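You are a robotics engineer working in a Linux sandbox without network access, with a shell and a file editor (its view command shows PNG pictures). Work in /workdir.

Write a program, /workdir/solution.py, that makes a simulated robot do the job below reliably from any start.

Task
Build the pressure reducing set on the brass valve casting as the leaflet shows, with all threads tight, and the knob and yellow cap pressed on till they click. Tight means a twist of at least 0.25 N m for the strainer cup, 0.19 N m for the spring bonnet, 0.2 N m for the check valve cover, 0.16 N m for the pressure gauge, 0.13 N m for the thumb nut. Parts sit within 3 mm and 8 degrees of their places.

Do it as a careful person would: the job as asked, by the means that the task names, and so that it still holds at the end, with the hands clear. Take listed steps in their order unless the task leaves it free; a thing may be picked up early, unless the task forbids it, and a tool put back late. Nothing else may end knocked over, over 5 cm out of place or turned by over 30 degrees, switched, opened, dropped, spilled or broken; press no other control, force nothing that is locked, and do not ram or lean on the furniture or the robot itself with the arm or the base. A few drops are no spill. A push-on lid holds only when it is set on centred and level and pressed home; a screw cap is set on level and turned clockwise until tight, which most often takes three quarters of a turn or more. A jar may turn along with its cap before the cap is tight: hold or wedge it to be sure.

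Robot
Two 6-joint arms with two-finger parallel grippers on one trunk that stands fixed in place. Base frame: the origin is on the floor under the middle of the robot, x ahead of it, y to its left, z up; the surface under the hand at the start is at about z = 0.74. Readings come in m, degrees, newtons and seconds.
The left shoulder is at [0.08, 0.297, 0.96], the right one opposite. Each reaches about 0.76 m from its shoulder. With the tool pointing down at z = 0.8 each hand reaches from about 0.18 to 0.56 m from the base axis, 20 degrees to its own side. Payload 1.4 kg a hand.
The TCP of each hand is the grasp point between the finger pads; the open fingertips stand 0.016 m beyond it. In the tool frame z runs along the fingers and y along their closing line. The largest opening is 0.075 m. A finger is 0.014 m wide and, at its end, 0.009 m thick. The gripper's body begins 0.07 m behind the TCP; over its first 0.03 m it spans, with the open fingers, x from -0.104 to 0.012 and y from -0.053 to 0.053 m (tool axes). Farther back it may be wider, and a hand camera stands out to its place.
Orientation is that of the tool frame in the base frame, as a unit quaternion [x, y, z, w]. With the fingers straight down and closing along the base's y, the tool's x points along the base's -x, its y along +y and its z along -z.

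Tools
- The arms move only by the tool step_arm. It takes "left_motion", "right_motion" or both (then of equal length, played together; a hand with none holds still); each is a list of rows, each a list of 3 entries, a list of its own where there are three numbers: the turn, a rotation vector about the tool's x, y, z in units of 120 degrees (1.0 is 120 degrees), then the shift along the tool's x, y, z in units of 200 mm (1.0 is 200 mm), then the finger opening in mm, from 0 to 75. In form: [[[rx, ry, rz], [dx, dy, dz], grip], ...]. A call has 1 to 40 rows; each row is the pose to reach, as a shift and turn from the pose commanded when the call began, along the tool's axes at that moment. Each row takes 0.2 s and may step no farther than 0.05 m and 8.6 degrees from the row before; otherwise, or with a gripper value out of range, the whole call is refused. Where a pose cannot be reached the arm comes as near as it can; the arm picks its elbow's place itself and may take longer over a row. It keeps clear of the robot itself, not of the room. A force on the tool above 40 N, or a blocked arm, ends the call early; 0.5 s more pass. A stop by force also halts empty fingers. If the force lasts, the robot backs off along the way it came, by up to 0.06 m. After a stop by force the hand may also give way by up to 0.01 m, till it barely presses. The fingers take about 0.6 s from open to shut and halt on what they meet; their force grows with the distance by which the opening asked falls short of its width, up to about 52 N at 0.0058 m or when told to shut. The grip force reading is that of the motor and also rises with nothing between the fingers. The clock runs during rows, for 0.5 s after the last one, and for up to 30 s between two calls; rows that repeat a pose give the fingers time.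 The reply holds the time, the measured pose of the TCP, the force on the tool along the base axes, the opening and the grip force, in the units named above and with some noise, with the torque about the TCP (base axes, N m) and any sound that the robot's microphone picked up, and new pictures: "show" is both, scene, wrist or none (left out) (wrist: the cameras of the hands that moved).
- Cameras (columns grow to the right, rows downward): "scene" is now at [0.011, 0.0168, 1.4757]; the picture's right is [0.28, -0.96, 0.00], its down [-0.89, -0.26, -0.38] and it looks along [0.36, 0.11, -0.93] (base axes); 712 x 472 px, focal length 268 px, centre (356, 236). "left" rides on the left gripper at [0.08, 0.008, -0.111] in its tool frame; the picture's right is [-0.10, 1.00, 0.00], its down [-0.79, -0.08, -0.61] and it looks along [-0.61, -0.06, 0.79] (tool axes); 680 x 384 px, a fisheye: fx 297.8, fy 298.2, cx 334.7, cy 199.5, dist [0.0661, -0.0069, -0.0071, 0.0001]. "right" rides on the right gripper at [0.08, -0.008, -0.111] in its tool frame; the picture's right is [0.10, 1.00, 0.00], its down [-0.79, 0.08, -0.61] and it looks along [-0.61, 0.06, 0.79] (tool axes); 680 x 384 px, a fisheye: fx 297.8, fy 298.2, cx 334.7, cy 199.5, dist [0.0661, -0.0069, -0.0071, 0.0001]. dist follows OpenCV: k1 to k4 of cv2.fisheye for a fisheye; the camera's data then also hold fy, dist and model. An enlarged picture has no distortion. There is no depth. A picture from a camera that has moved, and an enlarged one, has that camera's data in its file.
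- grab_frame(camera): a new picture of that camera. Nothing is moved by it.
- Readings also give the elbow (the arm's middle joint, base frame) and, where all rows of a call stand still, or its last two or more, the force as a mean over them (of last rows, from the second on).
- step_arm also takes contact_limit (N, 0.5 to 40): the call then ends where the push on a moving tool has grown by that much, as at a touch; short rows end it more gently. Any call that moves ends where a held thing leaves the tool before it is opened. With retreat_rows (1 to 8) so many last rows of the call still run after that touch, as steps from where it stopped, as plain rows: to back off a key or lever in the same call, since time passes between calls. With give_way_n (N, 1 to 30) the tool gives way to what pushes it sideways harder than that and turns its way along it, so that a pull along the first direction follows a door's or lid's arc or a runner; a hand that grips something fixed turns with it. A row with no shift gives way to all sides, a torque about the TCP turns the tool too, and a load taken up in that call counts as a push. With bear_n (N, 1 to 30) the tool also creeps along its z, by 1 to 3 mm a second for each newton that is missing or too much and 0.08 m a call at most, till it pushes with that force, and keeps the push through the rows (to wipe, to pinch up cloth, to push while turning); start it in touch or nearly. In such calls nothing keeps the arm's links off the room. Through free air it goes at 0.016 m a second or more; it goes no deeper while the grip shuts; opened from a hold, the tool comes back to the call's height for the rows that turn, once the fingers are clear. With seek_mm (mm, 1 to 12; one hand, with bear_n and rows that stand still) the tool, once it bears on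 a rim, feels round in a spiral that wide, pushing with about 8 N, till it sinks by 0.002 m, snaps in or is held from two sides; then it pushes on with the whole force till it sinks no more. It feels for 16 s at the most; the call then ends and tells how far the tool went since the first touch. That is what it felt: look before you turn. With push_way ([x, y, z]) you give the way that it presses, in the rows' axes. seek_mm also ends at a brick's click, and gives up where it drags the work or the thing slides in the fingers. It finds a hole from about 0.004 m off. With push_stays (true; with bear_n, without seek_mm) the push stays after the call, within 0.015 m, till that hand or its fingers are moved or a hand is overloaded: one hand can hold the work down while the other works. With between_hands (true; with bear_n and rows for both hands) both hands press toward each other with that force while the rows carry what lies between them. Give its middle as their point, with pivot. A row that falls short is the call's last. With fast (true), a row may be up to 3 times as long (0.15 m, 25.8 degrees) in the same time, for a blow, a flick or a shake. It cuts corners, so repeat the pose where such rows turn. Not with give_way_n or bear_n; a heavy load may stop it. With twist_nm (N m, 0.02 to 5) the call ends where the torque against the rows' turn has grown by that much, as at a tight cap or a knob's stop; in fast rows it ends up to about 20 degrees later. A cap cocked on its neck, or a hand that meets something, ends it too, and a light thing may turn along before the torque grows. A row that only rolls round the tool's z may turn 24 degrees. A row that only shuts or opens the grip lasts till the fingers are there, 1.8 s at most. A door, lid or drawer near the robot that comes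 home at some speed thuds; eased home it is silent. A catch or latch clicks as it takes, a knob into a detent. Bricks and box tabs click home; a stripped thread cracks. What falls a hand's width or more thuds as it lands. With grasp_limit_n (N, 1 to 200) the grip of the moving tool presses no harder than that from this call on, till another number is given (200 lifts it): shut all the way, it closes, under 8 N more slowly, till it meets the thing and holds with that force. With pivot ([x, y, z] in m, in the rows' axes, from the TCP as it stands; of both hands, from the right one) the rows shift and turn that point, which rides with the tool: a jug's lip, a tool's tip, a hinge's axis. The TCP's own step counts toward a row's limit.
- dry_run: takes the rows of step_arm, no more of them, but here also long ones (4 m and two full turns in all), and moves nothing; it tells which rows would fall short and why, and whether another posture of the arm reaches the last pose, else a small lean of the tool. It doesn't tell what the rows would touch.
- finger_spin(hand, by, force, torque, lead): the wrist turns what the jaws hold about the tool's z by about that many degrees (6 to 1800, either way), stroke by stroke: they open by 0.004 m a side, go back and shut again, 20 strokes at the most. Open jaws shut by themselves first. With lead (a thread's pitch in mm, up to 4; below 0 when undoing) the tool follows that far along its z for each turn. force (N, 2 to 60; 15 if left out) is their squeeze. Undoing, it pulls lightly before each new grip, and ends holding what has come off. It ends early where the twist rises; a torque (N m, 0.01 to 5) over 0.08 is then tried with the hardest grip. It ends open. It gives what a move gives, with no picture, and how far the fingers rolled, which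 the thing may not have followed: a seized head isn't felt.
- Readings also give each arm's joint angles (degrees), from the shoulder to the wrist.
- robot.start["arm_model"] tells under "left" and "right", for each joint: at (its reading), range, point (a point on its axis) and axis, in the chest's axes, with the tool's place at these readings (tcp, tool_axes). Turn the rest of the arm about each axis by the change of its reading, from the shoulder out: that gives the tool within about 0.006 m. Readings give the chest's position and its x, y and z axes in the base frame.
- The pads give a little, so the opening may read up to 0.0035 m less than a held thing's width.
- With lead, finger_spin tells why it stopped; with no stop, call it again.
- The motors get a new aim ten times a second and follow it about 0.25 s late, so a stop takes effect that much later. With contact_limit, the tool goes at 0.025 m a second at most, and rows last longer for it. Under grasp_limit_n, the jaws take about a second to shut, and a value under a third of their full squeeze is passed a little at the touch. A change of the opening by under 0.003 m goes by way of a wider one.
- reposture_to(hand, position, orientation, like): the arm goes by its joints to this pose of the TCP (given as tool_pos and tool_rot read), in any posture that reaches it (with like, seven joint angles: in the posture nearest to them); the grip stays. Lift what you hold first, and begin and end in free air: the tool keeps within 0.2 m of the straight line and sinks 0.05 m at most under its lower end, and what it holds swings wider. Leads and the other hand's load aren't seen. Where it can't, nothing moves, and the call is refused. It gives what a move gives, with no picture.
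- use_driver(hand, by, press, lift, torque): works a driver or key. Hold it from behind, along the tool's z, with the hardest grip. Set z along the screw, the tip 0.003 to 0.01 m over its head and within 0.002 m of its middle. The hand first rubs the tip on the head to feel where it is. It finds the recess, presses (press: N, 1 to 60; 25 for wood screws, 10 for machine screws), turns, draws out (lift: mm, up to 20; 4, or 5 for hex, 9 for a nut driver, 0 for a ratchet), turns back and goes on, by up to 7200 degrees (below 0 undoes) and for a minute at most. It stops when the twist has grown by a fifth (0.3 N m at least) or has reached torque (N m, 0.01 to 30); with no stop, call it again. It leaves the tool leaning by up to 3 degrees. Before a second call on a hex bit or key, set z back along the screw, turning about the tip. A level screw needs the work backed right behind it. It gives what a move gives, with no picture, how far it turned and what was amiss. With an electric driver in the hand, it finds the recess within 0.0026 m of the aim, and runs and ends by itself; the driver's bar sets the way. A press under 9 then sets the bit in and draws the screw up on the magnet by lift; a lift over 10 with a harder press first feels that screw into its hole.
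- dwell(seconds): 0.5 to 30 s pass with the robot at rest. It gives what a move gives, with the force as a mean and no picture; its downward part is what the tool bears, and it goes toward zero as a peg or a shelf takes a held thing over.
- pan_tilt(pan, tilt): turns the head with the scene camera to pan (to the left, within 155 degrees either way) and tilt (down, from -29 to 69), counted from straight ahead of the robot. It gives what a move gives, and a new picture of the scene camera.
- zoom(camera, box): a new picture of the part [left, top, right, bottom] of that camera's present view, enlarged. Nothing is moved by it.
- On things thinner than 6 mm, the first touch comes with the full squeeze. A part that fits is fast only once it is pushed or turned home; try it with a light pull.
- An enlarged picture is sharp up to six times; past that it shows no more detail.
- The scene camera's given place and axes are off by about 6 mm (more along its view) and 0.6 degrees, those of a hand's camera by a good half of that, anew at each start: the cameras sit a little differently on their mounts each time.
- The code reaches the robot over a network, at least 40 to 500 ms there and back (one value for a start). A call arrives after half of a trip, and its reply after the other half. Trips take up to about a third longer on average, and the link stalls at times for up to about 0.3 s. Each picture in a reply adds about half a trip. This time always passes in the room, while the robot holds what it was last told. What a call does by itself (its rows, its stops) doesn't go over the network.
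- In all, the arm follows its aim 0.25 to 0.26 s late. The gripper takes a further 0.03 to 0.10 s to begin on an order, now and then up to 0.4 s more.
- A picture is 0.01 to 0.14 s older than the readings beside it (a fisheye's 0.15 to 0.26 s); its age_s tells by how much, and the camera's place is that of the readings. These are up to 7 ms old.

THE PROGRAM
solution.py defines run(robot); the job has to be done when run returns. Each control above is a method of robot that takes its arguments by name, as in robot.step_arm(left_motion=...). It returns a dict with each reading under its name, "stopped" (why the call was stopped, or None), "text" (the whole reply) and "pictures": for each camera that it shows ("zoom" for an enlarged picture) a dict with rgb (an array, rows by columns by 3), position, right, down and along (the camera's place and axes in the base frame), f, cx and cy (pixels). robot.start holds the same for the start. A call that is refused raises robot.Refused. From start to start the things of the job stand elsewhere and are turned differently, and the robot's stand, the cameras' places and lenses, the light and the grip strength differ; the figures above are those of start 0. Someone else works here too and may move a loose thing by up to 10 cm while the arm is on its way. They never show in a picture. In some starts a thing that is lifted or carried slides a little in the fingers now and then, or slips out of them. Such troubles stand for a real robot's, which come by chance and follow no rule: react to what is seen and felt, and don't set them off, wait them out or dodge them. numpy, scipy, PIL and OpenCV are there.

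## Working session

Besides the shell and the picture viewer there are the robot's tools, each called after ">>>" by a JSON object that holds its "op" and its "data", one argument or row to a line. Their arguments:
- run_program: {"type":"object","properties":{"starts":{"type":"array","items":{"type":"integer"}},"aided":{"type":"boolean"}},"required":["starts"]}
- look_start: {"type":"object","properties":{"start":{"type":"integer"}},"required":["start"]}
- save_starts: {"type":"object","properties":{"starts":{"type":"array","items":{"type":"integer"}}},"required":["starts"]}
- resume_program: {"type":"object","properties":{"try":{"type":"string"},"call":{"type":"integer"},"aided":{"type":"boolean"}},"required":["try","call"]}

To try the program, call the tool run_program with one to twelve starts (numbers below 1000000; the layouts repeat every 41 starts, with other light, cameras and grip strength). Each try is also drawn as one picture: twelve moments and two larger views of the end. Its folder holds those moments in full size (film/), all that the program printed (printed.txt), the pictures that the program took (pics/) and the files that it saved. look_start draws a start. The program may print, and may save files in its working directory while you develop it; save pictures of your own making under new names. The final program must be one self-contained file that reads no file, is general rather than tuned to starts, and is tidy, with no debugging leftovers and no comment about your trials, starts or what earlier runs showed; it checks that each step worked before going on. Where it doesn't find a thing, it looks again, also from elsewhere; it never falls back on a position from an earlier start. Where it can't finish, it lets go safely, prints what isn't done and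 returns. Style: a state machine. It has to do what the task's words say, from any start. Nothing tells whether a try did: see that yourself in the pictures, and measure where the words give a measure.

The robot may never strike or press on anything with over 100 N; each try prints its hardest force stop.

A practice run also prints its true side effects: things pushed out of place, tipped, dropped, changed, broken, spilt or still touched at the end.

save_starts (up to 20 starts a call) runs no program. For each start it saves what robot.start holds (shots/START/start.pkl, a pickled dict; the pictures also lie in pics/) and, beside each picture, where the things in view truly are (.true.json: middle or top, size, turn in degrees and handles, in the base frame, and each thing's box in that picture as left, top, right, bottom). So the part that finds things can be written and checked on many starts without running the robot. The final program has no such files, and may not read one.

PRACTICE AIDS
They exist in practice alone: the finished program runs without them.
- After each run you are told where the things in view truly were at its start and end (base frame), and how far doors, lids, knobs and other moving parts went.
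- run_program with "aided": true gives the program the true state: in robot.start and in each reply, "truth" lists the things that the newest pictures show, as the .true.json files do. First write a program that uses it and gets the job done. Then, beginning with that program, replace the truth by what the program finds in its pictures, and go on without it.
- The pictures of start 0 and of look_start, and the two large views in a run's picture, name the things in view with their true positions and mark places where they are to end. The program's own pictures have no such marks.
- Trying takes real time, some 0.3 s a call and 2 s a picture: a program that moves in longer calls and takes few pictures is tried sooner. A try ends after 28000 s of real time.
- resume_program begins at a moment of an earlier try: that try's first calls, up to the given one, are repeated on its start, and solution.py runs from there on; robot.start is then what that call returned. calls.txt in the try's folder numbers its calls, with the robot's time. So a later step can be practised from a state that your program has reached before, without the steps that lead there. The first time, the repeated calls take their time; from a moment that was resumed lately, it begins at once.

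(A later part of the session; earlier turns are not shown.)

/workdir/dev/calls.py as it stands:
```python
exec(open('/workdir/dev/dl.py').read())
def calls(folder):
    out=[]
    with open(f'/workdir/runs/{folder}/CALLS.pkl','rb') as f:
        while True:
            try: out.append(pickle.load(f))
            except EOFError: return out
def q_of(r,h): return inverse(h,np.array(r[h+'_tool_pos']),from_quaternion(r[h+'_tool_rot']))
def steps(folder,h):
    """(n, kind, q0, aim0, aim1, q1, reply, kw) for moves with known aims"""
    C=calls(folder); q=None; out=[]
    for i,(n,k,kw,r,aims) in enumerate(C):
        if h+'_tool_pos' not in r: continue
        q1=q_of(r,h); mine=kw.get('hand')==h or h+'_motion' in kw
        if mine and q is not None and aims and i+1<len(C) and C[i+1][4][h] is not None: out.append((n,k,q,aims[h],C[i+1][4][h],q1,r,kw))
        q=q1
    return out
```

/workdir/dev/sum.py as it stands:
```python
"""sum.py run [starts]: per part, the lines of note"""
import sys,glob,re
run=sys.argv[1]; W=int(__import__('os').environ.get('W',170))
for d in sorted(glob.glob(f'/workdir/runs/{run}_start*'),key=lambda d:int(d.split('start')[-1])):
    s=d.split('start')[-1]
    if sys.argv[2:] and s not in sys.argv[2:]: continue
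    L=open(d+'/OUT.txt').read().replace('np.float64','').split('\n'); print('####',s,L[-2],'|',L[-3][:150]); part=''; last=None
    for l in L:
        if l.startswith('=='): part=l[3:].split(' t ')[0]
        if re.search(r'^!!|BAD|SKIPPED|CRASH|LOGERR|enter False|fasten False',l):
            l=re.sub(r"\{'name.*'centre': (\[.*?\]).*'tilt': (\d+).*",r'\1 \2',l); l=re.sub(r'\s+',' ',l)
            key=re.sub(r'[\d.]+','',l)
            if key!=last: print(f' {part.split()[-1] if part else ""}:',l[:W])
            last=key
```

```bash
cd /workdir && cat src/g_plan.py; cat src/e_kit.py | sed -n 1,151p
```

```text
# ---------------------------------------------------------------- room for the gripper

FINGER_BULK = np.array([(-62, -96, 30), (-45, -96, 30), (-34, -58, 23), (-5, -26, 9.5), (16.5, -6.5, 8)])
FINGER_FRONT = 6.5


def box_outline(low, high, spacing):
    return Block(low, high, BLACK).skin(spacing * MM)[0]


HAND_BULK = np.concatenate([box_outline((-107, -56, -102), (15, 56, -60), 7),
                            box_outline((-80, -36, -180), (-8, 36, -102), 9),
                            box_outline((15, -26, -140), (100, 26, -103), 8)])


@lru_cache(maxsize=64)
def gripper_cloud(shut, opened):
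    """Points in the tool frame that cover the gripper while it shuts; the openings are in mm."""
    points = []
    for z in np.r_[16.5:-8:-2.5, -9:-62:-6]:
        back, thick = (np.interp(z, FINGER_BULK[:, 0], FINGER_BULK[:, k]) for k in (1, 2))
        spacing, inner, outer = 3 if z > -8 else 7, shut / 2, opened / 2 + thick
        xs, ys = (np.linspace(a, b, int((b - a) / spacing) + 2) for a, b in ((back, FINGER_FRONT), (inner, outer)))
        points += [(x, side * y, z) for x in xs for y in ys for side in (-1, 1)
                   if z > 16 or x in (back, FINGER_FRONT) or y in (inner, outer)]
    return np.r_[np.array(points) * MM, HAND_BULK]


def placed(cloud, p, R):
    """A cloud of points at each of several poses."""
    return p[..., None, :] + cloud @ np.swapaxes(R, -1, -2)


def above(p, R, by):
    """A point so far above the tool's; close to the robot's body it lies farther out, along the pads."""
    return p + UP * by + (AHEAD - R[:, 1] * R[0, 1]) * np.clip(0.2 - p[0], 0, 0.4 * max(by, 0))


def cells_of(points):
    cells = np.rint((points[..., :2] - MAP_ORIGIN) / MM).astype(np.int32)
    return np.clip(cells[..., 0], 0, MAP_SHAPE[0] - 1), np.clip(cells[..., 1], 0, MAP_SHAPE[1] - 1)


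class Terrain:
    """The heights of everything on the bench; the gripper always comes from above."""

    MARGINS = np.array([1.5, 3, 6, 10]) * MM

    def __init__(self, floor, solids):
        self.floor, self.things, self.levels = floor, np.zeros(MAP_SHAPE, np.float32), {}
        for solid in solids:
            points = solid.skin(1.5 * MM)[0]
            np.maximum.at(self.things, cells_of(points), points[:, 2].astype(np.float32))

    def overlap(self, points, margin):
        """How far each cloud of points would have to rise to keep a margin from things."""
        if margin not in self.levels:
            reach = int(margin / MM + 0.6)
            level = np.maximum(self.floor, self.things + np.float32(0.7 * margin))
            level = cv2.dilate(level, np.ones((2 * round(0.42 * reach) + 1,) * 2, np.uint8))
            self.levels[margin] = cv2.dilate(level, cv2.getStructuringElement(cv2.MORPH_CROSS, (3, 3)),
                                             iterations=reach - round(0.42 * reach))
        return np.max(self.levels[margin][cells_of(points)] - points[..., 2], -1)

    def crowding(self, points):
        """The cost of a cloud's nearness to things; endless where it would touch them."""
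        cost = np.inf
        for margin, lower in zip(self.MARGINS, (6, 2.5, 0.6, 0)):
            if self.overlap(points, margin) > 0.6 * MM:
                break
            cost = lower
        return cost


def best_first(nodes, limit=40.0):
    """Yields options by rising cost from (cost, node) pairs.

    A node that can be called is only worked out when its turn comes; it gives more such pairs,
    whose costs add to its own.
    """
    heap, count, spent = [], itertools.count(), 0.0
    while True:
        for cost, node in nodes:
            if spent + cost < limit:
                heapq.heappush(heap, (spent + cost, next(count), node))
        if not heap:
            return
        spent, _, node = heapq.heappop(heap)
        nodes = node() if callable(node) else ()
        if not callable(node):
            node.cost = spent
            yield node


LEAN_LIMITS = (-48 * DEG, 36 * DEG)


def tool_turn(yaw, lean=0.0):
    """The tool pointing down; a lean below zero lowers its camera side."""
    return rot_z(yaw) @ rot([0, lean, 0]) @ DOWN


def pinched(kind, lean, point, depth):
    """A part's skin in the tool frame, with this point of it between the pads at this depth from the fingertips."""
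    return (kind.points - point) @ tool_turn(0, lean) + UP * (FINGERTIP - depth)


def pad_contact(kind, lean, point, depth):
    """The width at which the pads meet a part, and the length along which they touch it."""
    local = pinched(kind, lean, point, depth)
    back = np.interp(local[:, 2] / MM, FINGER_BULK[:, 0], FINGER_BULK[:, 1]) * MM
    between = kind.points[(local[:, 2] < FINGERTIP) & (local[:, 0] < 5.4 * MM) & (local[:, 0] > back)]
    if not len(between):
        return 0.0, 0.0
    half = np.abs(between[:, 1]).max()
    touched = between[np.abs(between[:, 1]) > half - 0.3 * MM]
    if kind.round:
        touched = touched[np.abs(touched[:, 0]) < 2 * MM]
    return 2 * half, np.ptp(touched[:, 2]) if len(touched) else 0.0


@lru_cache(maxsize=None)
def pinches(kind, lean, final):
    """Ways to hold a part with the tool leaning against its axis: (cost, point, depth, width)."""
    if not kind.round:
        depth = (4 - 5 * abs(np.sin(lean)) * final) * MM
        options = [(np.array([x, 0, 5]) * MM, depth, cost) for x, cost in ((30, 0), (0, 9 if final else 1))]
    elif final:
        options = [(UP * (kind.tip + 2 * MM), 2 * MM, 0)]
    else:
        options = [(UP * h, depth, abs(h - kind.height / 2) / (20 * MM))
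                   for h in np.arange(2 * MM, kind.height, 2 * MM) for depth in np.array([2, 5, 9]) * MM]
    found = []
    for point, depth, cost in options:
        width, length = pad_contact(kind, lean, point, depth)
        if not final:
            near = [pad_contact(kind, lean, point + UP * along * MM, depth + deeper * MM)[0]
                    for along, deeper in ((-3, 0), (3, 0), (0, 2))]
            cost += 3 * np.exp(-length / (5 * MM)) + 3 * (np.ptp([width, *near]) > 2 * MM)
        if final or length > 1.5 * MM:
            found.append((cost + 0.5 * (depth < 3 * MM), point, depth, width))
    kept, tips = [], []
    for cost, point, depth, width in sorted(found, key=lambda option: option[0]):
        tip = point + depth * tool_turn(0, lean)[:, 2]
        if (all(norm(point - other[1]) > min(5 * MM, kind.height / 5) or depth != other[2] for other in kept)
                and all(norm(tip - other) > 1.5 * MM for other in tips)):
            kept.append((cost, point, depth, width))
            tips.append(tip)
    return kept[:12]


def lean_of(held):
    """The tool's lean against the axis of a part that is given in the tool's frame."""
    return np.arctan2(held.axis[0], -held.axis[2])


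def fitting_holds(kind, leans=(0, 10, -10, 20, -20)):
    """The ways to hold a part for fitting: their costs, and the part in the tool's frame."""
    holds = []
    for yaw, lean in [(0, 0)] if kind.round else itertools.product((0, 180), leans):
        R, (_, point, depth, _) = tool_turn(yaw * DEG, lean * DEG), pinches(kind, lean * DEG, True)[0]
        hold = Solid(kind.shape).relative(point - R[:, 2] * (FINGERTIP - depth), R)
        holds.append((yaw / 60 + abs(lean) / 3, hold))
    return holds


def fitting_width(kind):
    return round(pinches(kind, 0.0, True)[0][3] / MM)


class Stance:
    """A hand's pose in taking or leaving a part, with the openings in mm."""

    def __init__(self, arm, p, R, width, opening, lean=0.0):
        self.arm, self.p, self.R, self.width, self.opening, self.lean = arm, p, R, width, opening, lean
        self.cost = 0.0


def strain(arm, p, R):
    """The cost of poses near the end of an arm's reach, or with the wrist rolled far."""
    q = inverse(arm.hand, p, R) - arm.model.x[:6]
    room = joint_room(q)
    return np.where(room > 0.7 * DEG, 3 * np.exp(-np.abs(room) / (4 * DEG)) + 0.3 * np.abs(q[..., 5]), np.inf)


def pitch_of(R):
    return np.arctan2(R[..., 2, 0], -R[..., 2, 2])


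def blocked_view(terrain, arm, p, R, target):
    """Whether something stands between the hand's camera and a point."""
    eye = p + R @ arm.mount_p
    sight = target + (eye - target)[..., None, :] * np.linspace(0.1, 0.9, 24)[:, None]
    return terrain.overlap(sight, 6 * MM) > 0


class GraspSearch:
    """The ways to take one part where it lies."""

    def __init__(self, kind, part, terrain):
        self.kind, self.part, self.terrain = kind, part, terrain
        self.own = Terrain(np.float32(0), [part])

    def at_lean(self, arms, lean, later=None):
        """Grasps with the tool at this lean against the part's axis.

        later is the tool's pitch when it puts the part down; without one, the grasps are for fitting.
        """
        R = self.part.R @ np.array([tool_turn(turn, lean) for turn in
                                    np.arange(0, 360, 7.5 if self.kind.round else 180) * DEG])
        pitch = pitch_of(R)
        sound = (np.abs(R[:, 2, 1]) < 0.3) & (pitch > LEAN_LIMITS[0] - 3 * DEG) & (pitch < LEAN_LIMITS[1] + 3 * DEG)
        R, tilt = R[sound], np.abs(pitch[sound]) / (30 * DEG) + 5 * np.abs(R[sound, 2, 1])
        for cost, point, depth, width in pinches(self.kind, lean, later is None) if sound.any() else ():
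            if later is not None:
                lowest = [np.min(cloud @ tool_turn(0, later)[2]) for cloud in
                          (pinched(self.kind, lean, point, depth), gripper_cloud(0, 0))]
                cost += max(lowest[0] - lowest[1] - MM, 0) / MM
            p = self.part.at(point) - R[:, :, 2] * (FINGERTIP - depth)
            for arm in arms:
                costs = cost + tilt + strain(arm, p, R)
                costs += 2 * blocked_view(self.terrain, arm, p + UP * 0.04, R, self.part.middle + UP * 5 * MM)
                for k in np.flatnonzero(np.isfinite(costs)):
                    yield costs[k], partial(self.openings, arm, p[k], R[k], round(width / MM), lean)

    def openings(self, arm, p, R, width, lean):
        for opening in {min(w, 74) for w in (width + 8, width + 16, max(width + 8, round(self.kind.diameter / MM) + 14))}:
            cost = self.terrain.crowding(placed(gripper_cloud(width, opening), p, R))
            if np.isfinite(cost):
                cost += self.own.crowding(placed(gripper_cloud(opening, opening), p, R)) / 2
                yield cost + opening * 1e-3, Stance(arm, p, R, width, opening, lean)

    def for_fitting(self, arm, hold):
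        """Grasps, the best first, that give this hold of the part."""
        grasps = best_first(self.at_lean([arm], round(lean_of(hold), 3)), 7)
        return (grasp for grasp in grasps if self.kind.round or (grasp.R @ hold.R)[:, 0] @ self.part.R[:, 0] > 0)

    def for_turning(self, arms, lie):
        """Grasps, the best first, from which the part can be put down in this one of its lies."""
        nodes, (tilt, slack) = [], self.kind.lies[lie]
        for lean in np.arange(-180, 180, 6) * DEG:
            pitch, rest = rest_pitch(self.kind, lean, tilt)
            if rest <= slack + 0.1 * DEG:
                nodes.append((rest / (4 * DEG) + abs(pitch) / (12 * DEG), partial(self.at_lean, arms, lean, pitch)))
        if self.kind.round and max(abs(np.cos(tilt)), abs(self.part.axis[2])) < 0.3 and self.kind.height < 66 * MM:
            nodes.append((12, partial(self.by_ends, arms)))
        return best_first(nodes, 30)

    def by_ends(self, arms):
        """Grasps of a round part on its side, with a finger at each end."""
        part, width = self.part, round(self.kind.height / MM)
        for side, pitch, aside in itertools.product((-1, 1), np.radians([0, 15, -15, 30, -30]), (0, 3 * MM)):
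            R = tool_turn(azimuth(part.axis) + side * np.pi / 2, pitch)
            R = rot_between(R[:, 1], -side * part.axis) @ R
            p = part.middle - R[:, 2] * (FINGERTIP - 0.2 * self.kind.diameter) - R[:, 0] * aside
            for arm in arms:
                yield (abs(pitch) / (15 * DEG) + aside / (2 * MM) + strain(arm, p, R),
                       partial(self.openings, arm, p, R, width, np.pi / 2))


def rest_pitch(kind, lean, tilt):
    """The tool's pitch for putting down, to rest at this tilt, a part held at this lean; and how far it then tips."""
    wishes = wrap(lean + np.array([-1, 1]) * tilt)
    pitches = np.clip(wishes, LEAN_LIMITS[0], LEAN_LIMITS[1] + 6 * DEG * kind.top_heavy)
    best = np.argmin(np.abs(wishes - pitches) + 0.01 * np.abs(pitches))
    return pitches[best], abs(wishes[best] - pitches[best])


def places(kind, arm, held, width, lie, terrain, spots, afterwards=lambda p, R: 0):
    """The ways to put down what a hand holds; afterwards gives the cost of the part's resting poses."""
    pitch = 0 if abs(held.axis[1]) > 0.7 else rest_pitch(kind, lean_of(held), kind.lies[lie][0])[0]
    R = np.array([tool_turn(yaw, pitch) for yaw in np.arange(0, 360, 15) * DEG])
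    cloud = np.r_[gripper_cloud(round(width), min(round(width) + 12, 75)), held.skin(3 * MM)[0]]

    def crowding(p, R):
        yield 2 * terrain.crowding(placed(cloud, p, R)), Stance(arm, p, R, width, min(width + 12, OPEN))

    for cost, spot in spots[arm.hand]:
        p = spot - (R @ held.middle) * [1, 1, 0] - UP * np.min(cloud @ R[0, 2])
        for k, total in enumerate(cost + strain(arm, p, R) + afterwards(p + R @ held.p, R @ held.R)):
            yield total, partial(crowding, p[k], R[k])


# ---------------------------------------------------------------- the kit

MAT, WOOD, BRASS, BLACK, WHITE, GREY, STEEL, BLUE, GREEN, YELLOW, ORANGE, RED, CLEAR = range(13)
ALONG_X = rot([0, np.pi / 2, 0])


def ring(inner, outer, height, colour):
    return Lathe([(inner, 0, colour), (outer, 0), (outer, height), (inner, height)])


SHAPES = {
    "cup seal": ring(18, 21.5, 3.6, BLACK),
    "strainer mesh": Lathe([(9.3, 0, WHITE), (11.6, 0), (11.6, 5.3, GREY), (11.6, 54.7, WHITE), (11.6, 60),
                            (9.3, 60, BLACK)]),
    "strainer cup": Lathe([(18, 0, BLACK), (21.6, 0), (21.6, 14), (19.3, 14, CLEAR), (19.3, 55), (16.5, 61), (0, 61),
                           (0, 57), (15.5, 57), (15.5, 14, BLACK), (18, 14)]),
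    "reducer cartridge": Lathe([(0, 0, BLUE), (11, 0), (11, 16), (6, 16, BRASS), (6, 31.7), (4.8, 33), (0, 33)]),
    "diaphragm": Lathe([(6.4, 0, BLACK), (18, 0), (18, 3), (10, 3, STEEL), (10, 12.3), (9, 13.2), (6.4, 13.2)]),
    "slip ring": ring(14.6, 17.9, 10, WHITE),
    "coil spring": ring(10.2, 13.2, 40, GREEN),
    "spring plate": Lathe([(0, 0, BRASS), (9.2, 0), (9.2, 6), (13.6, 6), (13.6, 9), (6, 9), (6, 18), (5, 19), (0, 19)]),
    "spring bonnet": Lathe([(22.5, 0, BLACK), (25.3, 0), (25.3, 16.7), (23.5, 18.8), (18.3, 18.8), (18.3, 60.4),
                            (17, 62), (8, 62, BRASS), (8, 71.7), (6.8, 73), (0, 73), (0, 58, BLACK), (14.5, 58),
                            (14.5, 14), (22.5, 14)]),
    "setting knob": Lathe([(8.3, 0, GREEN), (17, 0), (17, 15.9), (15, 18), (0, 18), (0, 10), (8.3, 10)]),
    "fibre washer": ring(13.3, 16.5, 3.2, ORANGE),
    "check valve": Lathe([(0, 0, WHITE), (10, 0), (10, 22), (7, 22, GREY), (7, 35.4), (0, 35.4)]),
    "check valve cover": Lathe([(13.5, 0, BRASS), (16.5, 0), (16.5, 11.4), (15.5, 12.5), (10.9, 12.5), (10.9, 21),
                                (12.6, 21), (12.6, 26), (11.9, 27.4), (0, 27.4), (0, 23), (8, 23), (8, 10),
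                                (13.5, 10)]),
    "pressure gauge": Lathe([(0, 0, BRASS), (6.6, 0), (6.6, 14), (9.6, 14), (9.6, 23, BLACK), (18.5, 23), (20.3, 24.2),
                             (20.3, 41), (18.4, 42, WHITE), (0, 42)]),
    "test point cap": Lathe([(5.9, 0, YELLOW), (7.6, 0), (8.1, 0.6), (8.1, 15.5), (7, 17), (0, 17), (0, 11),
                             (4.85, 11), (4.85, 1.2)]),
    "thumb nut": Lathe([(3.5, 0, BRASS), (6, 0), (6, 4.8), (9.4, 4.8), (9.4, 13.8), (3.5, 13.8)]),
    "stop lever": Group(Block((-8.9, -7.4, 0), (-4.85, 7.4, 8), STEEL), Block((4.85, -7.4, 0), (8.9, 7.4, 8), STEEL),
                        Block((-4.85, -7.4, 0), (4.85, -3.5, 8), STEEL), Block((-4.85, 3.5, 0), (4.85, 7.4, 8), STEEL),
                        Block((8.9, -7.4, 4.5), (24, 7.4, 8), STEEL), Block((24, -8.3, 2), (55.5, 8.3, 11.5), RED)),
}

PORTS = {"stem": -113, "strainer": -57, "reducer": 3, "check": 57, "test": 88, "gauge": 122}
BOSSES = {"reducer": 48, "strainer": 44, "check": 33}


def port(name, *profile):
    return Lathe([(0, 14, BRASS), *profile]), (PORTS[name] * MM, 0, 0)


CASTING = Group(
    port("stem", (17, 14), (19.5, 25), (10, 39), (10, 47.3), (3, 47.3), (3, 64.3), (1.9, 65.4), (0, 65.4)),
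    port("strainer", (19, 14), (22, 30), (22, 42.2), (17.4, 42.2), (17.4, 54.5), (16.5, 55.5), (13.8, 55.5),
         (12.5, 54.2), (12.5, 37), (0, 37)),
    port("reducer", (21, 14), (24, 30), (24, 53.6), (21.4, 53.6), (21.4, 64.3), (20.6, 65.2), (19.2, 65.2),
         (18.4, 64.2), (18.4, 53.4), (12.8, 53.4), (11.8, 52.4), (11.8, 37), (0, 37)),
    port("check", (14, 14), (16.3, 30), (16.3, 50), (12.9, 50), (12.9, 60.7), (12.1, 61.5), (11.4, 61.5), (10.3, 60.4),
         (10.3, 37), (0, 37)),
    port("test", (8.4, 14), (8.4, 45), (4.6, 45), (4.6, 54.2), (3.6, 55.4), (0, 55.4)),
    port("gauge", (10.4, 14), (10.4, 51.5), (8.1, 51.5), (6.8, 50.4), (6.8, 37), (0, 37)),
    (Lathe([(0, 0, BRASS), (12.8, 0), (12.8, 13), (19.3, 13), (19.3, 25), (16.3, 25), (16.3, 299), (19.3, 299),
            (19.3, 311), (12.8, 311), (12.8, 324), (0, 324)]), (-0.161, 0, 0.0215), ALONG_X),
    *[Block((s - 10.3, -36, 0), (s + 10.3, 36, 6), BRASS) for s in (-57, 97)],
    Block((-117.4, -3.1, 47), (-108.6, 3.1, 55), BRASS), Block((-147, -4.3, 38), (-140, 4.3, 49), BRASS))


class Kind:
    """What is known of a part; heights are in mm above the casting's feet.

    seat: where its foot ends up. mouth: where its foot can first catch on something.
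    start: where its foot is when it is let go, or when turning or pressing begins.
    tip: how far above its foot the fingertips hold it for fitting.
    aside: how far along the tool's x it lies from where the hand's slanting view puts it.
    plain: the share of its edges that must be met in a picture of it in its place. fix: how it is made fast.
    """

    def __init__(self, name, port, seat, start, mouth, tip, aside, plain, fix=None, torque=0.0, pitch=1.5,
                 either_way=False, top_heavy=False):
        self.name, self.shape, self.port, self.plain = name, SHAPES[name], PORTS[port] * MM, plain
        self.seat, self.start, self.mouth, self.tip, self.aside = np.array([seat, start, mouth, tip, aside]) * MM
        self.fix, self.torque, self.pitch = fix, torque, pitch * MM
        self.round, self.either_way, self.top_heavy = isinstance(self.shape, Lathe), either_way, top_heavy
        self.seated = Solid(self.shape, [self.port, 0, self.seat], rot_z(np.pi))

    @cached_property
    def points(self):
        return skin_of(self.shape, 1.5 * MM)[0]

    @cached_property
    def colours(self):
        return skin_of(self.shape, 1.5 * MM)[2]

    @cached_property
    def height(self):
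        return self.points[:, 2].max()

    @cached_property
    def diameter(self):
        return 2 * self.points[:, 1].max()

    @cached_property
    def lies(self):
        """The tilts at which the part can rest, upright first, each with how far off it may be let go."""
        tilts = np.arange(-1, 182) * DEG
        section = (self.points.mean(0) - self.points)[:, 1:]
        bends = np.diff(np.sign(np.diff(np.max(section @ [np.sin(tilts), np.cos(tilts)], 0))))
        lows, peaks = tilts[1:-1][bends > 0], tilts[1:-1][bends < 0]
        slacks = [np.min(peaks[peaks > low] - low, initial=np.pi / 2) / 2 for low in lows]
        return [(low, 3 * DEG if self.top_heavy and not low else slack)
                for low, slack in zip(lows, slacks) if slack > 4 * DEG]


KINDS = {kind.name: kind for kind in (
    Kind("cup seal", "strainer", 42, 43, 55.5, 0, 0.4, 0.7, either_way=True),
    Kind("strainer mesh", "strainer", 37, 38, 55.5, 38, -0.8, 0.5, either_way=True),
    Kind("strainer cup", "strainer", 46, 50.5, 55.5, 36, -0.9, 0.55, "screw", 0.25),
    Kind("reducer cartridge", "reducer", 37, 42, 53.5, 27, 0.4, 0.65),
    Kind("diaphragm", "reducer", 53, 59, 70, 7, 0.6, 0.76),
    Kind("slip ring", "reducer", 57, 58.5, 65, 5.5, 0.6, 0.78, either_way=True),
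    Kind("coil spring", "reducer", 57, 58, 68, 22, -1.0, 0.43, either_way=True),
    Kind("spring plate", "reducer", 91, 91.5, 97, 12, -0.4, 0.76),
    Kind("spring bonnet", "reducer", 53, 57.5, 65, 40, -0.6, 0.6, "screw", 0.19),
    Kind("setting knob", "reducer", 115, 118, 126, 3, 0.5, 0.6, "click"),
    Kind("fibre washer", "check", 49, 50.5, 61.5, 0, 1.1, 0.8, either_way=True),
    Kind("check valve", "check", 37, 40, 61.5, 26, 0.8, 0.55),
    Kind("check valve cover", "check", 53, 57.5, 61.5, 4, 1.0, 0.55, "screw", 0.2),
    Kind("test point cap", "test", 44, 47, 55.4, 8, 1.2, 0.6, "click"),
    Kind("pressure gauge", "gauge", 40, 44.5, 51.5, 27, 0.3, 0.6, "screw", 0.16, top_heavy=True),
    Kind("stop lever", "stem", 48, 49, 65.6, 1, -0.2, 0.6),
    Kind("thumb nut", "stem", 56, 62, 65.6, 6, -0.3, 0.6, "screw", 0.13, pitch=1.0))}


@lru_cache(maxsize=None)
def assembly(*names):
    """The casting with these parts in their places, as one shape."""
    pieces = CASTING.pieces + [piece for name in names for piece in KINDS[name].seated.pieces()]
    return Group(*[(piece.shape, piece.p, piece.R) for piece in pieces])


def peg(x, y, radius, height):
    return Solid(Lathe([(0, 0, WOOD), (radius, 0), (radius, height), (0, height)]), (x * MM, y * MM, 0))


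PEGS = [peg(100, 140, 12, 10), peg(-38, 140, 19, 13), peg(-38, 70, 14, 10), peg(-38, -70, 14, 13),
        peg(30, 70, 14, 11), peg(100, -140, 11, 13),
        Solid(Block((-116, 14, 0), (-88, 26, 10), WOOD)), Solid(Block((-116, 62, 0), (-88, 69, 10), WOOD))]
SOCKETS = {name: Solid(SHAPES[name], np.array(place) * MM, rot_z(np.pi / 2)) for name, place in (
    ("strainer mesh", (100, 140, 10)), ("cup seal", (-38, 140, 10)), ("diaphragm", (-38, 70, 10)),
    ("fibre washer", (-38, -70, 10)), ("stop lever", (-102, 20, 6)))}
LEAFLET = Hull([(x, y, z) for x, z in ((-4, 0), (-4, 6), (120, 275), (170, 275), (170, 0)) for y in (-218, 218)])
BODY = Solid(Hull(list(itertools.product((-100, 160), (-450, 450), (735, 860)))))
```

```bash
cd /workdir && cat dev/y.py; grep -n "tighten\|fasten" runs/032_start34/OUT.txt | head -40
```

```text
# ---- dev logging wrappers (never changes what the program decides, but for skipping a part that fails)
import resource
def T_of(job,name,cam='right'):
    R=job.robot; t=R.truth.get(name); return t
def wrapm(cls,name,after=None,before=None):
    f=getattr(cls,name)
    def g(self,*a,**k):
        c=before(self,*a,**k) if before else None
        r=f(self,*a,**k)
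        if after:
            try: after(self,r,c,*a,**k)
            except Exception: print('LOGERR',traceback.format_exc()[-400:])
        return r
    g.__name__=name; setattr(cls,name,g)
JOB=None; LASTV={}; REC=[]
def rec(tag,**k):
    """keeps the last wide+zoom poses (pictures are in pics/ by call number) and the scene"""
    S=JOB.scene; ps=lambda s:s and (s.p,s.R)
    REC.append(dict(tag=tag,n=JOB.robot.n,views=dict(LASTV),casting=ps(S.casting),fitted=list(S.fitted),loose={n:ps(s) for n,s in S.loose.items()},board=(S.board.centre,S.board.yaw),leaflet=ps(S.leaflet),
                    arms={h:(*a.pose,a.width) for h,a in JOB.rig.arms.items()},truth={o['name']:o for o in JOB.robot.last.get('truth') or []},alltruth=dict(JOB.robot.truth),models={h:a.model.x for h,a in JOB.rig.arms.items()},**k))
    pickle.dump(REC,open('REC.pkl','wb'))
def _v(key,v): LASTV[key+'0']=LASTV.get(key); LASTV[key]=(JOB.robot.npic,v.p,v.R)
wrapm(Rig,'hand_view',lambda s,r,c,*a,**k:(_v('wide',r[0]),LASTV.__setitem__('mat',r[1])))
wrapm(Rig,'hand_zoom',lambda s,r,c,*a,**k:_v('zoom',r))
Q=[]
for _n in ('confirm','search','follow'): wrapm(Evidence,_n,lambda s,r,c,*a,_n=_n,**k:Q.append(f'{_n[0]}{r.quality:.2f}'))
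SH=[]; _refine=refine
def refine(*a,**k): r=_refine(*a,**k); SH.append(round(float(r[1]),2)); return r
def clr(*a,**k): Q.clear(); SH.clear()
def off_of():
    return at_height(JOB.scene.casting.p-JOB.robot.truth['valve casting']['centre'],0) if 'valve casting' in JOB.robot.truth else np.zeros(3)
def a_survey(s,r,c,*a):
    print(f'SURVEY t {JOB.robot.t:.0f} missing',[k.name for k in s.missing()],'casting',s.casting.p[:2]*1000,f'{azimuth(s.casting.R[:,0])/DEG:.0f} sh {SH[0]}','tilted',{n:round(angle_between(p.axis,UP)/DEG) for n,p in s.loose.items() if p.axis[2]<.999},f'mem {resource.getrusage(0).ru_maxrss/1000:.0f}'); rec('survey')
wrapm(Scene,'survey',a_survey,clr)
wrapm(Scene,'look_round',lambda s,r,c,arm,pt:(print('  scan',arm.hand,pt[:2],[k.name for k in s.missing()]),rec('scan',point=pt)))
_look_at=Scene.look_at
def look_at(self,arm,kind):
    clr(); was=self.loose[kind.name]
    f=None
    try: f=_look_at(self,arm,kind); return f
    finally:
        t=JOB.robot.truth.get(kind.name,{})
        print(f'  look {arm.hand[0]} {kind.name} mat {LASTV["mat"]:d}',*Q[:4],SH,'moved',f and (f.middle-was.middle)*1000,'tilt',f and round(angle_between(f.axis,UP)/DEG),t.get('tilt'),f'n {JOB.robot.n}'); rec('look',kind=kind.name,hand=arm.hand,was=(was.p,was.R))
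Scene.look_at=look_at
_lac=Scene.look_at_casting
def look_at_casting(self,arm,wide,point,others):
    clr(); was=self.casting
    try: return _lac(self,arm,wide,point,others)
    finally:
        print(f'    port mat {LASTV["mat"]:d}',*Q,SH,'moved',(self.casting.at(was.local(point))-point)[:2]*1000,f'{wrap(azimuth(self.casting.R[:,0])-azimuth(was.R[:,0]))/DEG:.1f}'); rec('port',point=point,was=(was.p,was.R),kind=JOB.todo[0].name)
Scene.look_at_casting=look_at_casting
wrapm(Handling,'pick',lambda s,r,c,kind,g:print(f'  pick {g.arm.hand[0]} {kind.name} c {g.cost:.1f} lean {g.lean/DEG:.0f} at',g.p[:2],f'w {g.width:.0f}/{g.arm.width:.1f} ok {r} t {JOB.robot.t:.0f}'))
wrapm(Handling,'close_on',lambda s,r,c,kind,part,g:print('    closed at',(g.arm.pose[0]-g.p)*1000))
wrapm(Fitting,'retake',None,lambda F,part:print('    RETAKE'))
wrapm(Handling,'put_down',lambda s,r,c:print('  put',s.scene.loose[s.kind.name].p,'q',s.lie))
wrapm(Handling,'slide_casting',lambda s,r,c,shift:print('  slid',shift*1000,(s.scene.casting.p-c)*1000),lambda s,shift:s.scene.casting.p.copy())
wrapm(Handling,'look_at_held',lambda s,r,c:(print('    held',SH,'d',(s.held.p-s.taken.p)*1000,'axis',s.held.axis[:2]/DEG),rec('held',kind=s.kind.name,held=(s.held.p,s.held.R),taken=(s.taken.p,s.taken.R))),clr)
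def where(F): p,R=F.arm.pose; return ((p+R@F.offset-F.site.at(0))*1000).round(1)
wrapm(Fitting,'plan',lambda F,r,c,*a:print(f'    yaw {F.yaw/DEG:.0f} span {F.on/DEG:.0f} {F.back/DEG:.0f} d {norm((F.site.at(0)-base_of("right"))[:2])*1000:.0f}'))
TR=[]
wrapm(Fitting,'line_up',lambda F,r,c,*a:TR.append(f'L{where(F)}'))
wrapm(Fitting,'sink',lambda F,r,c,*a:TR.append(f'S{where(F)}'))
def a_enter(F,r,c): print('    enter',r,*TR,f'E{where(F)}' if 'mean force' in str(F.arm.reply.keys()) and F.arm.aim is None else '',f'start {F.kind.start*1000:.0f}',f'n {JOB.robot.n}'); TR.clear()
wrapm(Fitting,'enter',a_enter)
wrapm(Fitting,'stroke',lambda F,r,c,*a,**k:None if k.get('fast') else TR.append(f"{r[0]/DEG:.0f}{'!' if r[1] else ''}"))
wrapm(Arm,'twist',lambda A,r,c,*a,**k:TR.append(f'{A.torque[2]*100:.0f}'))
wrapm(Fitting,'tighten',lambda F,r,c,*a:TR.append(f']{r} {F.screwed/DEG:.0f}'),lambda F,*a:TR.append('['))
_fasten=Fitting.fasten
def fasten(F):
    try: return _fasten(F)
    finally:
        if F.kind.fix: print('    fasten',F.fast,*TR,where(F),f'F {F.arm.force[2]:.0f}')
        TR.clear()
Fitting.fasten=fasten
def true_seat(kind):
    R=JOB.robot; t={o['name']:o for o in R.last.get('truth') or []}.get(kind.name); c=R.truth.get('valve casting')
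    if not t or not c: return None
    d=(np.array(t['centre'])-c['centre']-kind.port*heading(c['yaw']*DEG))[:2]*1000
    return d,(t['foot_top_z'][0]-.74-kind.seat)*1000,t['tilt']
def a_inspect(F,so,c,*a):
    n=len(np.arange(F.kind.seat,F.kind.mouth+2*MM,3*MM)); t=true_seat(F.kind); bad=t and ((F.kind.round and norm(t[0])>4) or abs(t[1])>2 or (t[2]>5 and not(F.kind.either_way and t[2]>175)))
    print('    SEEN',so and f'dz {(so.p[2]-TABLE_Z-F.kind.seat)*1000:.1f} tilt {angle_between(so.axis,UP)/DEG:.0f}',f'sh {max(SH[-n:]):.2f}','TRUE',t and f'{t[0]} dz {t[1]:.0f} tilt {t[2]}','BAD' if bad else '',f't {JOB.robot.t:.0f} n {JOB.robot.n}'); rec('check',kind=F.kind.name,true=t)
wrapm(Fitting,'inspect',a_inspect)
_choose=Job.choose
def choose(self):
    if self.todo and getattr(self,'cur',None)!=self.todo[0].name:
        self.cur=self.todo[0].name; print(f'== {self.cur} t {self.robot.t:.0f}'); stash(self.robot,self,self.cur) if STASH else None
    if self.todo and self.todo[0].name==STOP_AT: return self.finish
    return _choose(self)
Job.choose=choose
_after=Job.after
def after(self,state,trouble):
    print('!!',state.__name__,str(trouble)[:200],f't {self.robot.t:.0f} n {self.robot.n}',self.robot.truth.get(self.todo[0].name) if self.todo else ''); TR and print('    tr',*TR); TR.clear()
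    if SKIP and self.setbacks>=SKIP and state!=self.set_up and self.todo and self.setbacks<SKIP+3:
        print('SKIPPED',self.todo[0].name); self.fitting=None; del self.todo[0]; self.setbacks=self.handlings=0; self.hands.spurned.clear(); self.skips=getattr(self,'skips',0)+1
        if self.skips>3: self.todo=[]
        self.scene.missing=lambda S=self.scene:[k for k in self.todo if k.name not in S.loose]
        return self.recover if self.todo else self.finish
    return _after(self,state,trouble)
Job.after=after
def guard(f):
    def g(self):
        try: return f(self)
        except (Trouble,self.robot.Refused): raise
        except Exception as e: print('CRASH',traceback.format_exc()[-1500:]); raise Trouble('crash '+repr(e))
    g.__name__=f.__name__; return g
for _n in ('set_up','choose','place_casting','clear_away','find','fetch','fit','check','revisit','advance','recover','finish'): setattr(Job,_n,guard(getattr(Job,_n)))
import fcntl,ctypes
_sv=Scene.survey
def survey(self,*a):
    with open('/workdir/tmp/lock','w') as L:
        fcntl.flock(L,fcntl.LOCK_EX)
        try: return _sv(self,*a)
        finally: ctypes.CDLL('libc.so.6').malloc_trim(0)
Scene.survey=survey
SKIP,STOP_AT,STASH=5,None,False
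def run(robot):
    global JOB
    robot=Counted(robot); JOB=Job(robot); robot.rig=JOB.rig; JOB.run(); print(f'END t {robot.t:.0f} cpu {time.process_time():.0f}')
66:    fasten True 119 239 239 239 173 [ 6 1 6 5 7 8 3 5 8 11 8 8 9 9 11 ]False 1062 [ 6 10 18 16 17 17 15 22 24 24 23 25 22 23 18 22 28 26 29 34 30 34 32 45 37 37 28 ]False 1104 [ -10 12 18 10 18 17 17 18 15 32 28 20 30 26 24 26 33 33 34 35 33 38 38 43 45 47 49 48 ]True 1147 [ -1.6 -38.6  40.5] F 2
162:    fasten True 159 240 239 240 132 [ 8 7 9 9 12 9 8 7 5 7 4 12 19 16 18 24 24 26 31 30 33 33 33 36 37 37 37 57 ]True 1077 [ 4.  -2.9 51.2] F 0
177:    fasten True [  0.3  -0.1 114.3] F 7
217:    fasten True 80 100 100 100 100 100 100 100 100 100 32 [ 7 9 7 14 6 10 5 9 9 6 3 3 6 8 ]False 1060 [ 8 6 9 10 11 13 25 22 27 35 39 42 50 ]True 1088 [-0.3 -2.3 50. ] F 1
228:    fasten True [-0.5 -1.  41.5] F 13
244:    fasten True -3 50 52 53 53 53 53 53 53 53 53 53 53 53 52 52 53 53 53 53 [ 9 11 11 3 6 2 11 6 10 6 4 12 10 7 10 ]False 1052 [ 5 12 16 14 23 24 26 23 27 29 33 31 24 38 33 34 32 48 62 ]True 1082 [ 0.3 -1.7 37.9] F 1
269:    fasten True -48 108 110 110 109 110 110 110 110 110 110 110 110 110 110 110 110 110 110 110 [ 3 5 7 5 8 8 3 7 6 9 14 15 17 21 21 19 26 26 31 32 28 34 33 39 39 ]True 2147 [ 2.7  1.1 54. ] F 0
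```

```bash
cd /workdir && W=200 python3 dev/sum.py 032 34 40 35 | head -120; cat dev/show.py
```

```text
#### 34 END t 2930 cpu 240 | The set is built.
 cup: !! check the casting is not where it was seen t 792 n 484 None
#### 35 END t 2459 cpu 212 | The set is built.
 diaphragm:  enter False L[-0.7 -0. 71.9] S[-0.5 0. 62.7] start 59 n 563
 diaphragm:  enter False L[ 0.1 -0.1 72.7] S[ 0.5 -0.3 68.7] start 59 n 581
 cover:  enter False L[ 0.2 -0.2 73.6] S[ 0. -0.1 71.4] L[-0.3 -0.2 65.3] S[ 1.4 -2.3 63.2] E[ 2.1 -4. 61.9] start 58 n 1146
 cover:  enter False L[-0.1 0.1 76.3] S[-2. -0.4 68.1] L[ 0.6 0.3 65.6] S[ 1.4 0.4 64.9] E[-0.6 2.4 64.3] start 58 n 1179
 cover:  enter False L[-0.3 0.1 74.8] S[-2.8 -0.7 69.3] L[-0.7 -0.2 65.9] S[-0.6 -0.7 65.1] E[ 2.6 -3.5 60.2] start 58 n 1208
 cover:  enter False L[ 0.6 0.2 76. ] S[-2.7 -0.8 68.4] L[ 0.5 0.1 65.8] S[-0.3 -1. 60.3] E[-0.9 -0.3 60.1] start 58 n 1244
 cover:  enter False L[ 0.1 -0. 76.3] S[-2. -0.5 69.6] L[-0.3 -1.5 66.8] S[-0.1 -1.4 66.5] E[ 1.7 -1.2 62.2] start 58 n 1279
 gauge: !! fit the pressure gauge slipped out of the fingers t 1851 n 1524 None
#### 40 END t 2185 cpu 174 | The set is built.
 seal:  enter False L[ 0.1 0.1 56.8] S[-1. -0.5 53.4] start 43 n 107
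 seal:  enter False L[-0.5 0. 57.3] S[ 0.7 -0.1 50.6] start 43 n 122
 cup:  fasten False 120 245 245 245 155 [ 9 9 10 8 12 5 8 10 10 7 9 10 9 10 ]False 1060 [ 7 7 9 10 13 20 24 26 36 38 38 37 41 40 32 31 35 25 25 27 26 21 29 27 30 31 28 31 28 ]False 1102 [-0.2 0.5 43.8] F -1
 cup: !! fit the strainer cup slipped out of the fingers t 556 n 386 None
exec(open('/workdir/dev/calls.py').read())
f,a,b=sys.argv[1],int(sys.argv[2]),int(sys.argv[3]); h=sys.argv[4] if len(sys.argv)>4 else 'right'
for n,k,kw,r,aims in calls(f):
    if a<=n<=b and h+'_tool_pos' in r:
        rows=kw.get(h+'_motion'); o={x:y for x,y in kw.items() if x not in ('left_motion','right_motion','position','orientation','like','hand')}
        print(n,k[:4],len(rows) if rows else '',round(rows[-1][2]) if rows else '',o or '',f"t {r['t']:.1f}",(np.array(r[h+'_tool_pos'])*1000).round(1),'F',r[h+'_contact_force'],'T',r[h+'_torque'][2],'w',round(r[h+'_grip_width']*1000,1),r[h+'_grasp_force'],'roll',r[h+'_joint angles'][6],(r['stopped'] or '')[:200],r.get('heard',''))
```

```bash
cd /workdir && python3 dev/show.py 032_start34 400 480 | cut -c1-170 | awk 'NR%2==0' | sed 's/array//' | head -50
```

```text
401 step 3 0 {'bear_n': 22.5} t 666.2 [ 446.2 -357.4  835.8] F [-1.1, -3.1, 22.4] T 0.07 w 37.2 52.4 roll 60.9  
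403 step 3 0 {'bear_n': 22.5} t 669.2 [ 446.2 -357.7  835.4] F [-0.4, -3.9, 24.4] T 0.03 w 37.0 52.0 roll 69.0  
405 step 3 0 {'bear_n': 22.5} t 672.3 [ 446.3 -358.   835.1] F [-3.4, -3.5, 24.0] T 0.08 w 37.0 51.5 roll 75.8  
407 step 3 0 {'bear_n': 22.5} t 675.5 [ 446.4 -358.2  834.8] F [-4.6, -3.4, 23.4] T 0.08 w 37.0 52.0 roll 83.3  
409 step 3 0 {'bear_n': 22.5} t 678.4 [ 446.4 -358.3  834.5] F [-5.6, -3.3, 24.3] T 0.09 w 37.0 50.8 roll 91.3  
411 step 3 0 {'bear_n': 22.5} t 681.4 [ 446.4 -358.5  834.2] F [-5.6, -2.6, 24.8] T 0.11 w 37.0 51.7 roll 98.8  
413 step 1 47  t 683.9 [ 446.4 -358.8  836.7] F [1.0, -0.2, 0.7] T 0.06 w 47.0 0.0 roll 98.3  
415 repo    t 689.3 [ 441.1 -360.   838.6] F [4.1, 0.7, -0.6] T 0.01 w 47.0 0.0 roll -114.1  
417 step 1 0  t 692.2 [ 442.4 -360.5  838.6] F [1.4, 0.8, 0.6] T -0.1 w 37.7 51.8 roll -114.3  
419 step 3 0 {'bear_n': 22.5} t 695.8 [ 442.6 -360.7  836.4] F [-2.9, 4.3, 20.1] T 0.06 w 37.7 52.4 roll -113.8  
421 step 3 0 {'bear_n': 22.5} t 698.8 [ 442.7 -360.5  835.9] F [-8.0, 5.5, 22.2] T 0.18 w 37.7 52.5 roll -108.5  
423 step 3 0 {'bear_n': 22.5} t 701.8 [ 442.8 -360.6  835.8] F [-6.2, 6.0, 23.0] T 0.17 w 37.7 52.8 roll -105.7  
425 step 3 0 {'bear_n': 22.5} t 704.8 [ 442.8 -360.5  835.8] F [-6.6, 6.1, 23.4] T 0.15 w 37.7 53.0 roll -102.6  
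427 step 3 0 {'bear_n': 22.5} t 707.8 [ 443.  -361.4  835.8] F [-5.1, 4.9, 22.8] T 0.24 w 38.0 52.8 roll -97.4  
429 step 3 0 {'bear_n': 22.5} t 710.7 [ 443.5 -362.6  835.9] F [-5.3, 4.8, 23.4] T 0.23 w 37.9 53.0 roll -95.0  
431 step 3 0 {'bear_n': 22.5} t 713.8 [ 444.  -363.7  835.8] F [-4.9, 4.9, 23.3] T 0.22 w 38.4 53.1 roll -91.5  
433 step 3 0 {'bear_n': 22.5} t 716.8 [ 443.9 -364.6  835.5] F [-4.1, 5.2, 22.9] T 0.18 w 38.4 53.4 roll -89.1  
435 step 3 0 {'bear_n': 22.5} t 719.8 [ 444.4 -365.8  835.4] F [-4.4, 4.9, 23.1] T 0.28 w 38.2 52.6 roll -86.1  
437 step 3 0 {'bear_n': 22.5} t 722.9 [ 444.3 -366.9  835.2] F [-5.9, 3.8, 24.0] T 0.29 w 38.6 53.0 roll -83.4  
439 step 3 0 {'bear_n': 22.5} t 725.9 [ 444.6 -367.9  835.1] F [-4.3, 4.1, 23.4] T 0.3 w 38.6 53.0 roll -80.5  
441 step 3 0 {'bear_n': 22.5} t 728.9 [ 444.8 -368.3  834.8] F [-4.0, 3.9, 22.3] T 0.32 w 38.6 52.9 roll -78.1  
443 step 3 0 {'bear_n': 22.5} t 731.9 [ 445.  -369.7  834.3] F [-5.3, 4.9, 23.6] T 0.37 w 38.5 53.4 roll -75.1  
445 step 3 0 {'bear_n': 22.5} t 734.8 [ 444.7 -370.7  834.2] F [-2.1, 3.7, 22.7] T 0.28 w 38.7 53.4 roll -72.2  
447 step 6 0 {'bear_n': 22.5} t 738.1 [ 444.9 -371.4  835.2] F [0.1, 3.2, 16.2] T -0.21 w 38.7 53.1 roll -72.3  
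449 step 3 0 {'bear_n': 22.5} t 741.1 [ 445.1 -371.5  834.7] F [-2.5, 4.0, 20.8] T 0.12 w 38.7 53.6 roll -71.8  
451 step 3 0 {'bear_n': 22.5} t 744.2 [ 444.7 -373.6  834.1] F [-1.4, 5.4, 22.8] T 0.1 w 39.0 54.2 roll -67.0  
453 step 3 0 {'bear_n': 22.5} t 747.2 [ 444.3 -375.3  833.8] F [-0.7, 4.7, 21.8] T 0.17 w 39.0 53.0 roll -62.9  
455 step 3 0 {'bear_n': 22.5} t 750.3 [ 443.8 -376.8  833.4] F [-2.0, 4.5, 23.3] T 0.18 w 39.2 52.6 roll -60.4  
457 step 3 0 {'bear_n': 22.5} t 753.2 [ 443.4 -379.2  833. ] F [-3.9, 4.6, 23.0] T 0.32 w 39.2 53.4 roll -55.2  
459 step 3 0 {'bear_n': 22.5} t 756.2 [ 442.6 -380.6  833. ] F [-1.5, 3.1, 24.1] T 0.2 w 39.6 53.2 roll -52.5  
461 step 3 0 {'bear_n': 22.5} t 759.3 [ 442.5 -381.6  832.7] F [-1.5, 2.6, 23.4] T 0.26 w 39.8 52.9 roll -50.3  
463 step 3 0 {'bear_n': 22.5} t 762.3 [ 442.1 -382.6  832.6] F [-1.8, 2.9, 23.4] T 0.26 w 39.8 53.2 roll -47.6  
465 step 3 0 {'bear_n': 22.5} t 765.3 [ 441.4 -383.6  832.4] F [-1.1, 1.8, 24.9] T 0.33 w 39.8 53.2 roll -45.1  
467 step 3 0 {'bear_n': 22.5} t 768.4 [ 441.  -384.4  831.9] F [-0.7, 2.0, 24.0] T 0.35 w 40.0 53.5 roll -42.8  
469 step 3 0 {'bear_n': 22.5} t 771.4 [ 440.2 -385.2  832.1] F [-1.1, 1.5, 24.4] T 0.38 w 40.0 52.7 roll -40.0  
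471 step 3 0 {'bear_n': 22.5} t 774.4 [ 439.7 -386.3  831.9] F [1.6, 1.1, 25.2] T 0.43 w 39.9 52.7 roll -37.6  
473 step 3 0 {'bear_n': 22.5} t 777.5 [ 438.9 -386.9  831.7] F [-0.6, 0.0, 24.3] T 0.47 w 39.8 52.3 roll -35.2  
475 step 3 0 {'bear_n': 22.5} t 780.4 [ 438.5 -387.7  831.7] F [-1.3, -0.6, 23.8] T 0.48 w 40.2 53.2 roll -32.8  
477 repo    t 782.7 [ 437.9 -387.5  834.4] F [0.9, -0.7, 1.3] T -0.06 w 40.1 52.4 roll -33.0  
479 step 6 46  t 786.4 [ 438.2 -387.3  889.6] F [1.2, 0.1, -2.2] T 0.0 w 46.0 0.1 roll -33.0  
```

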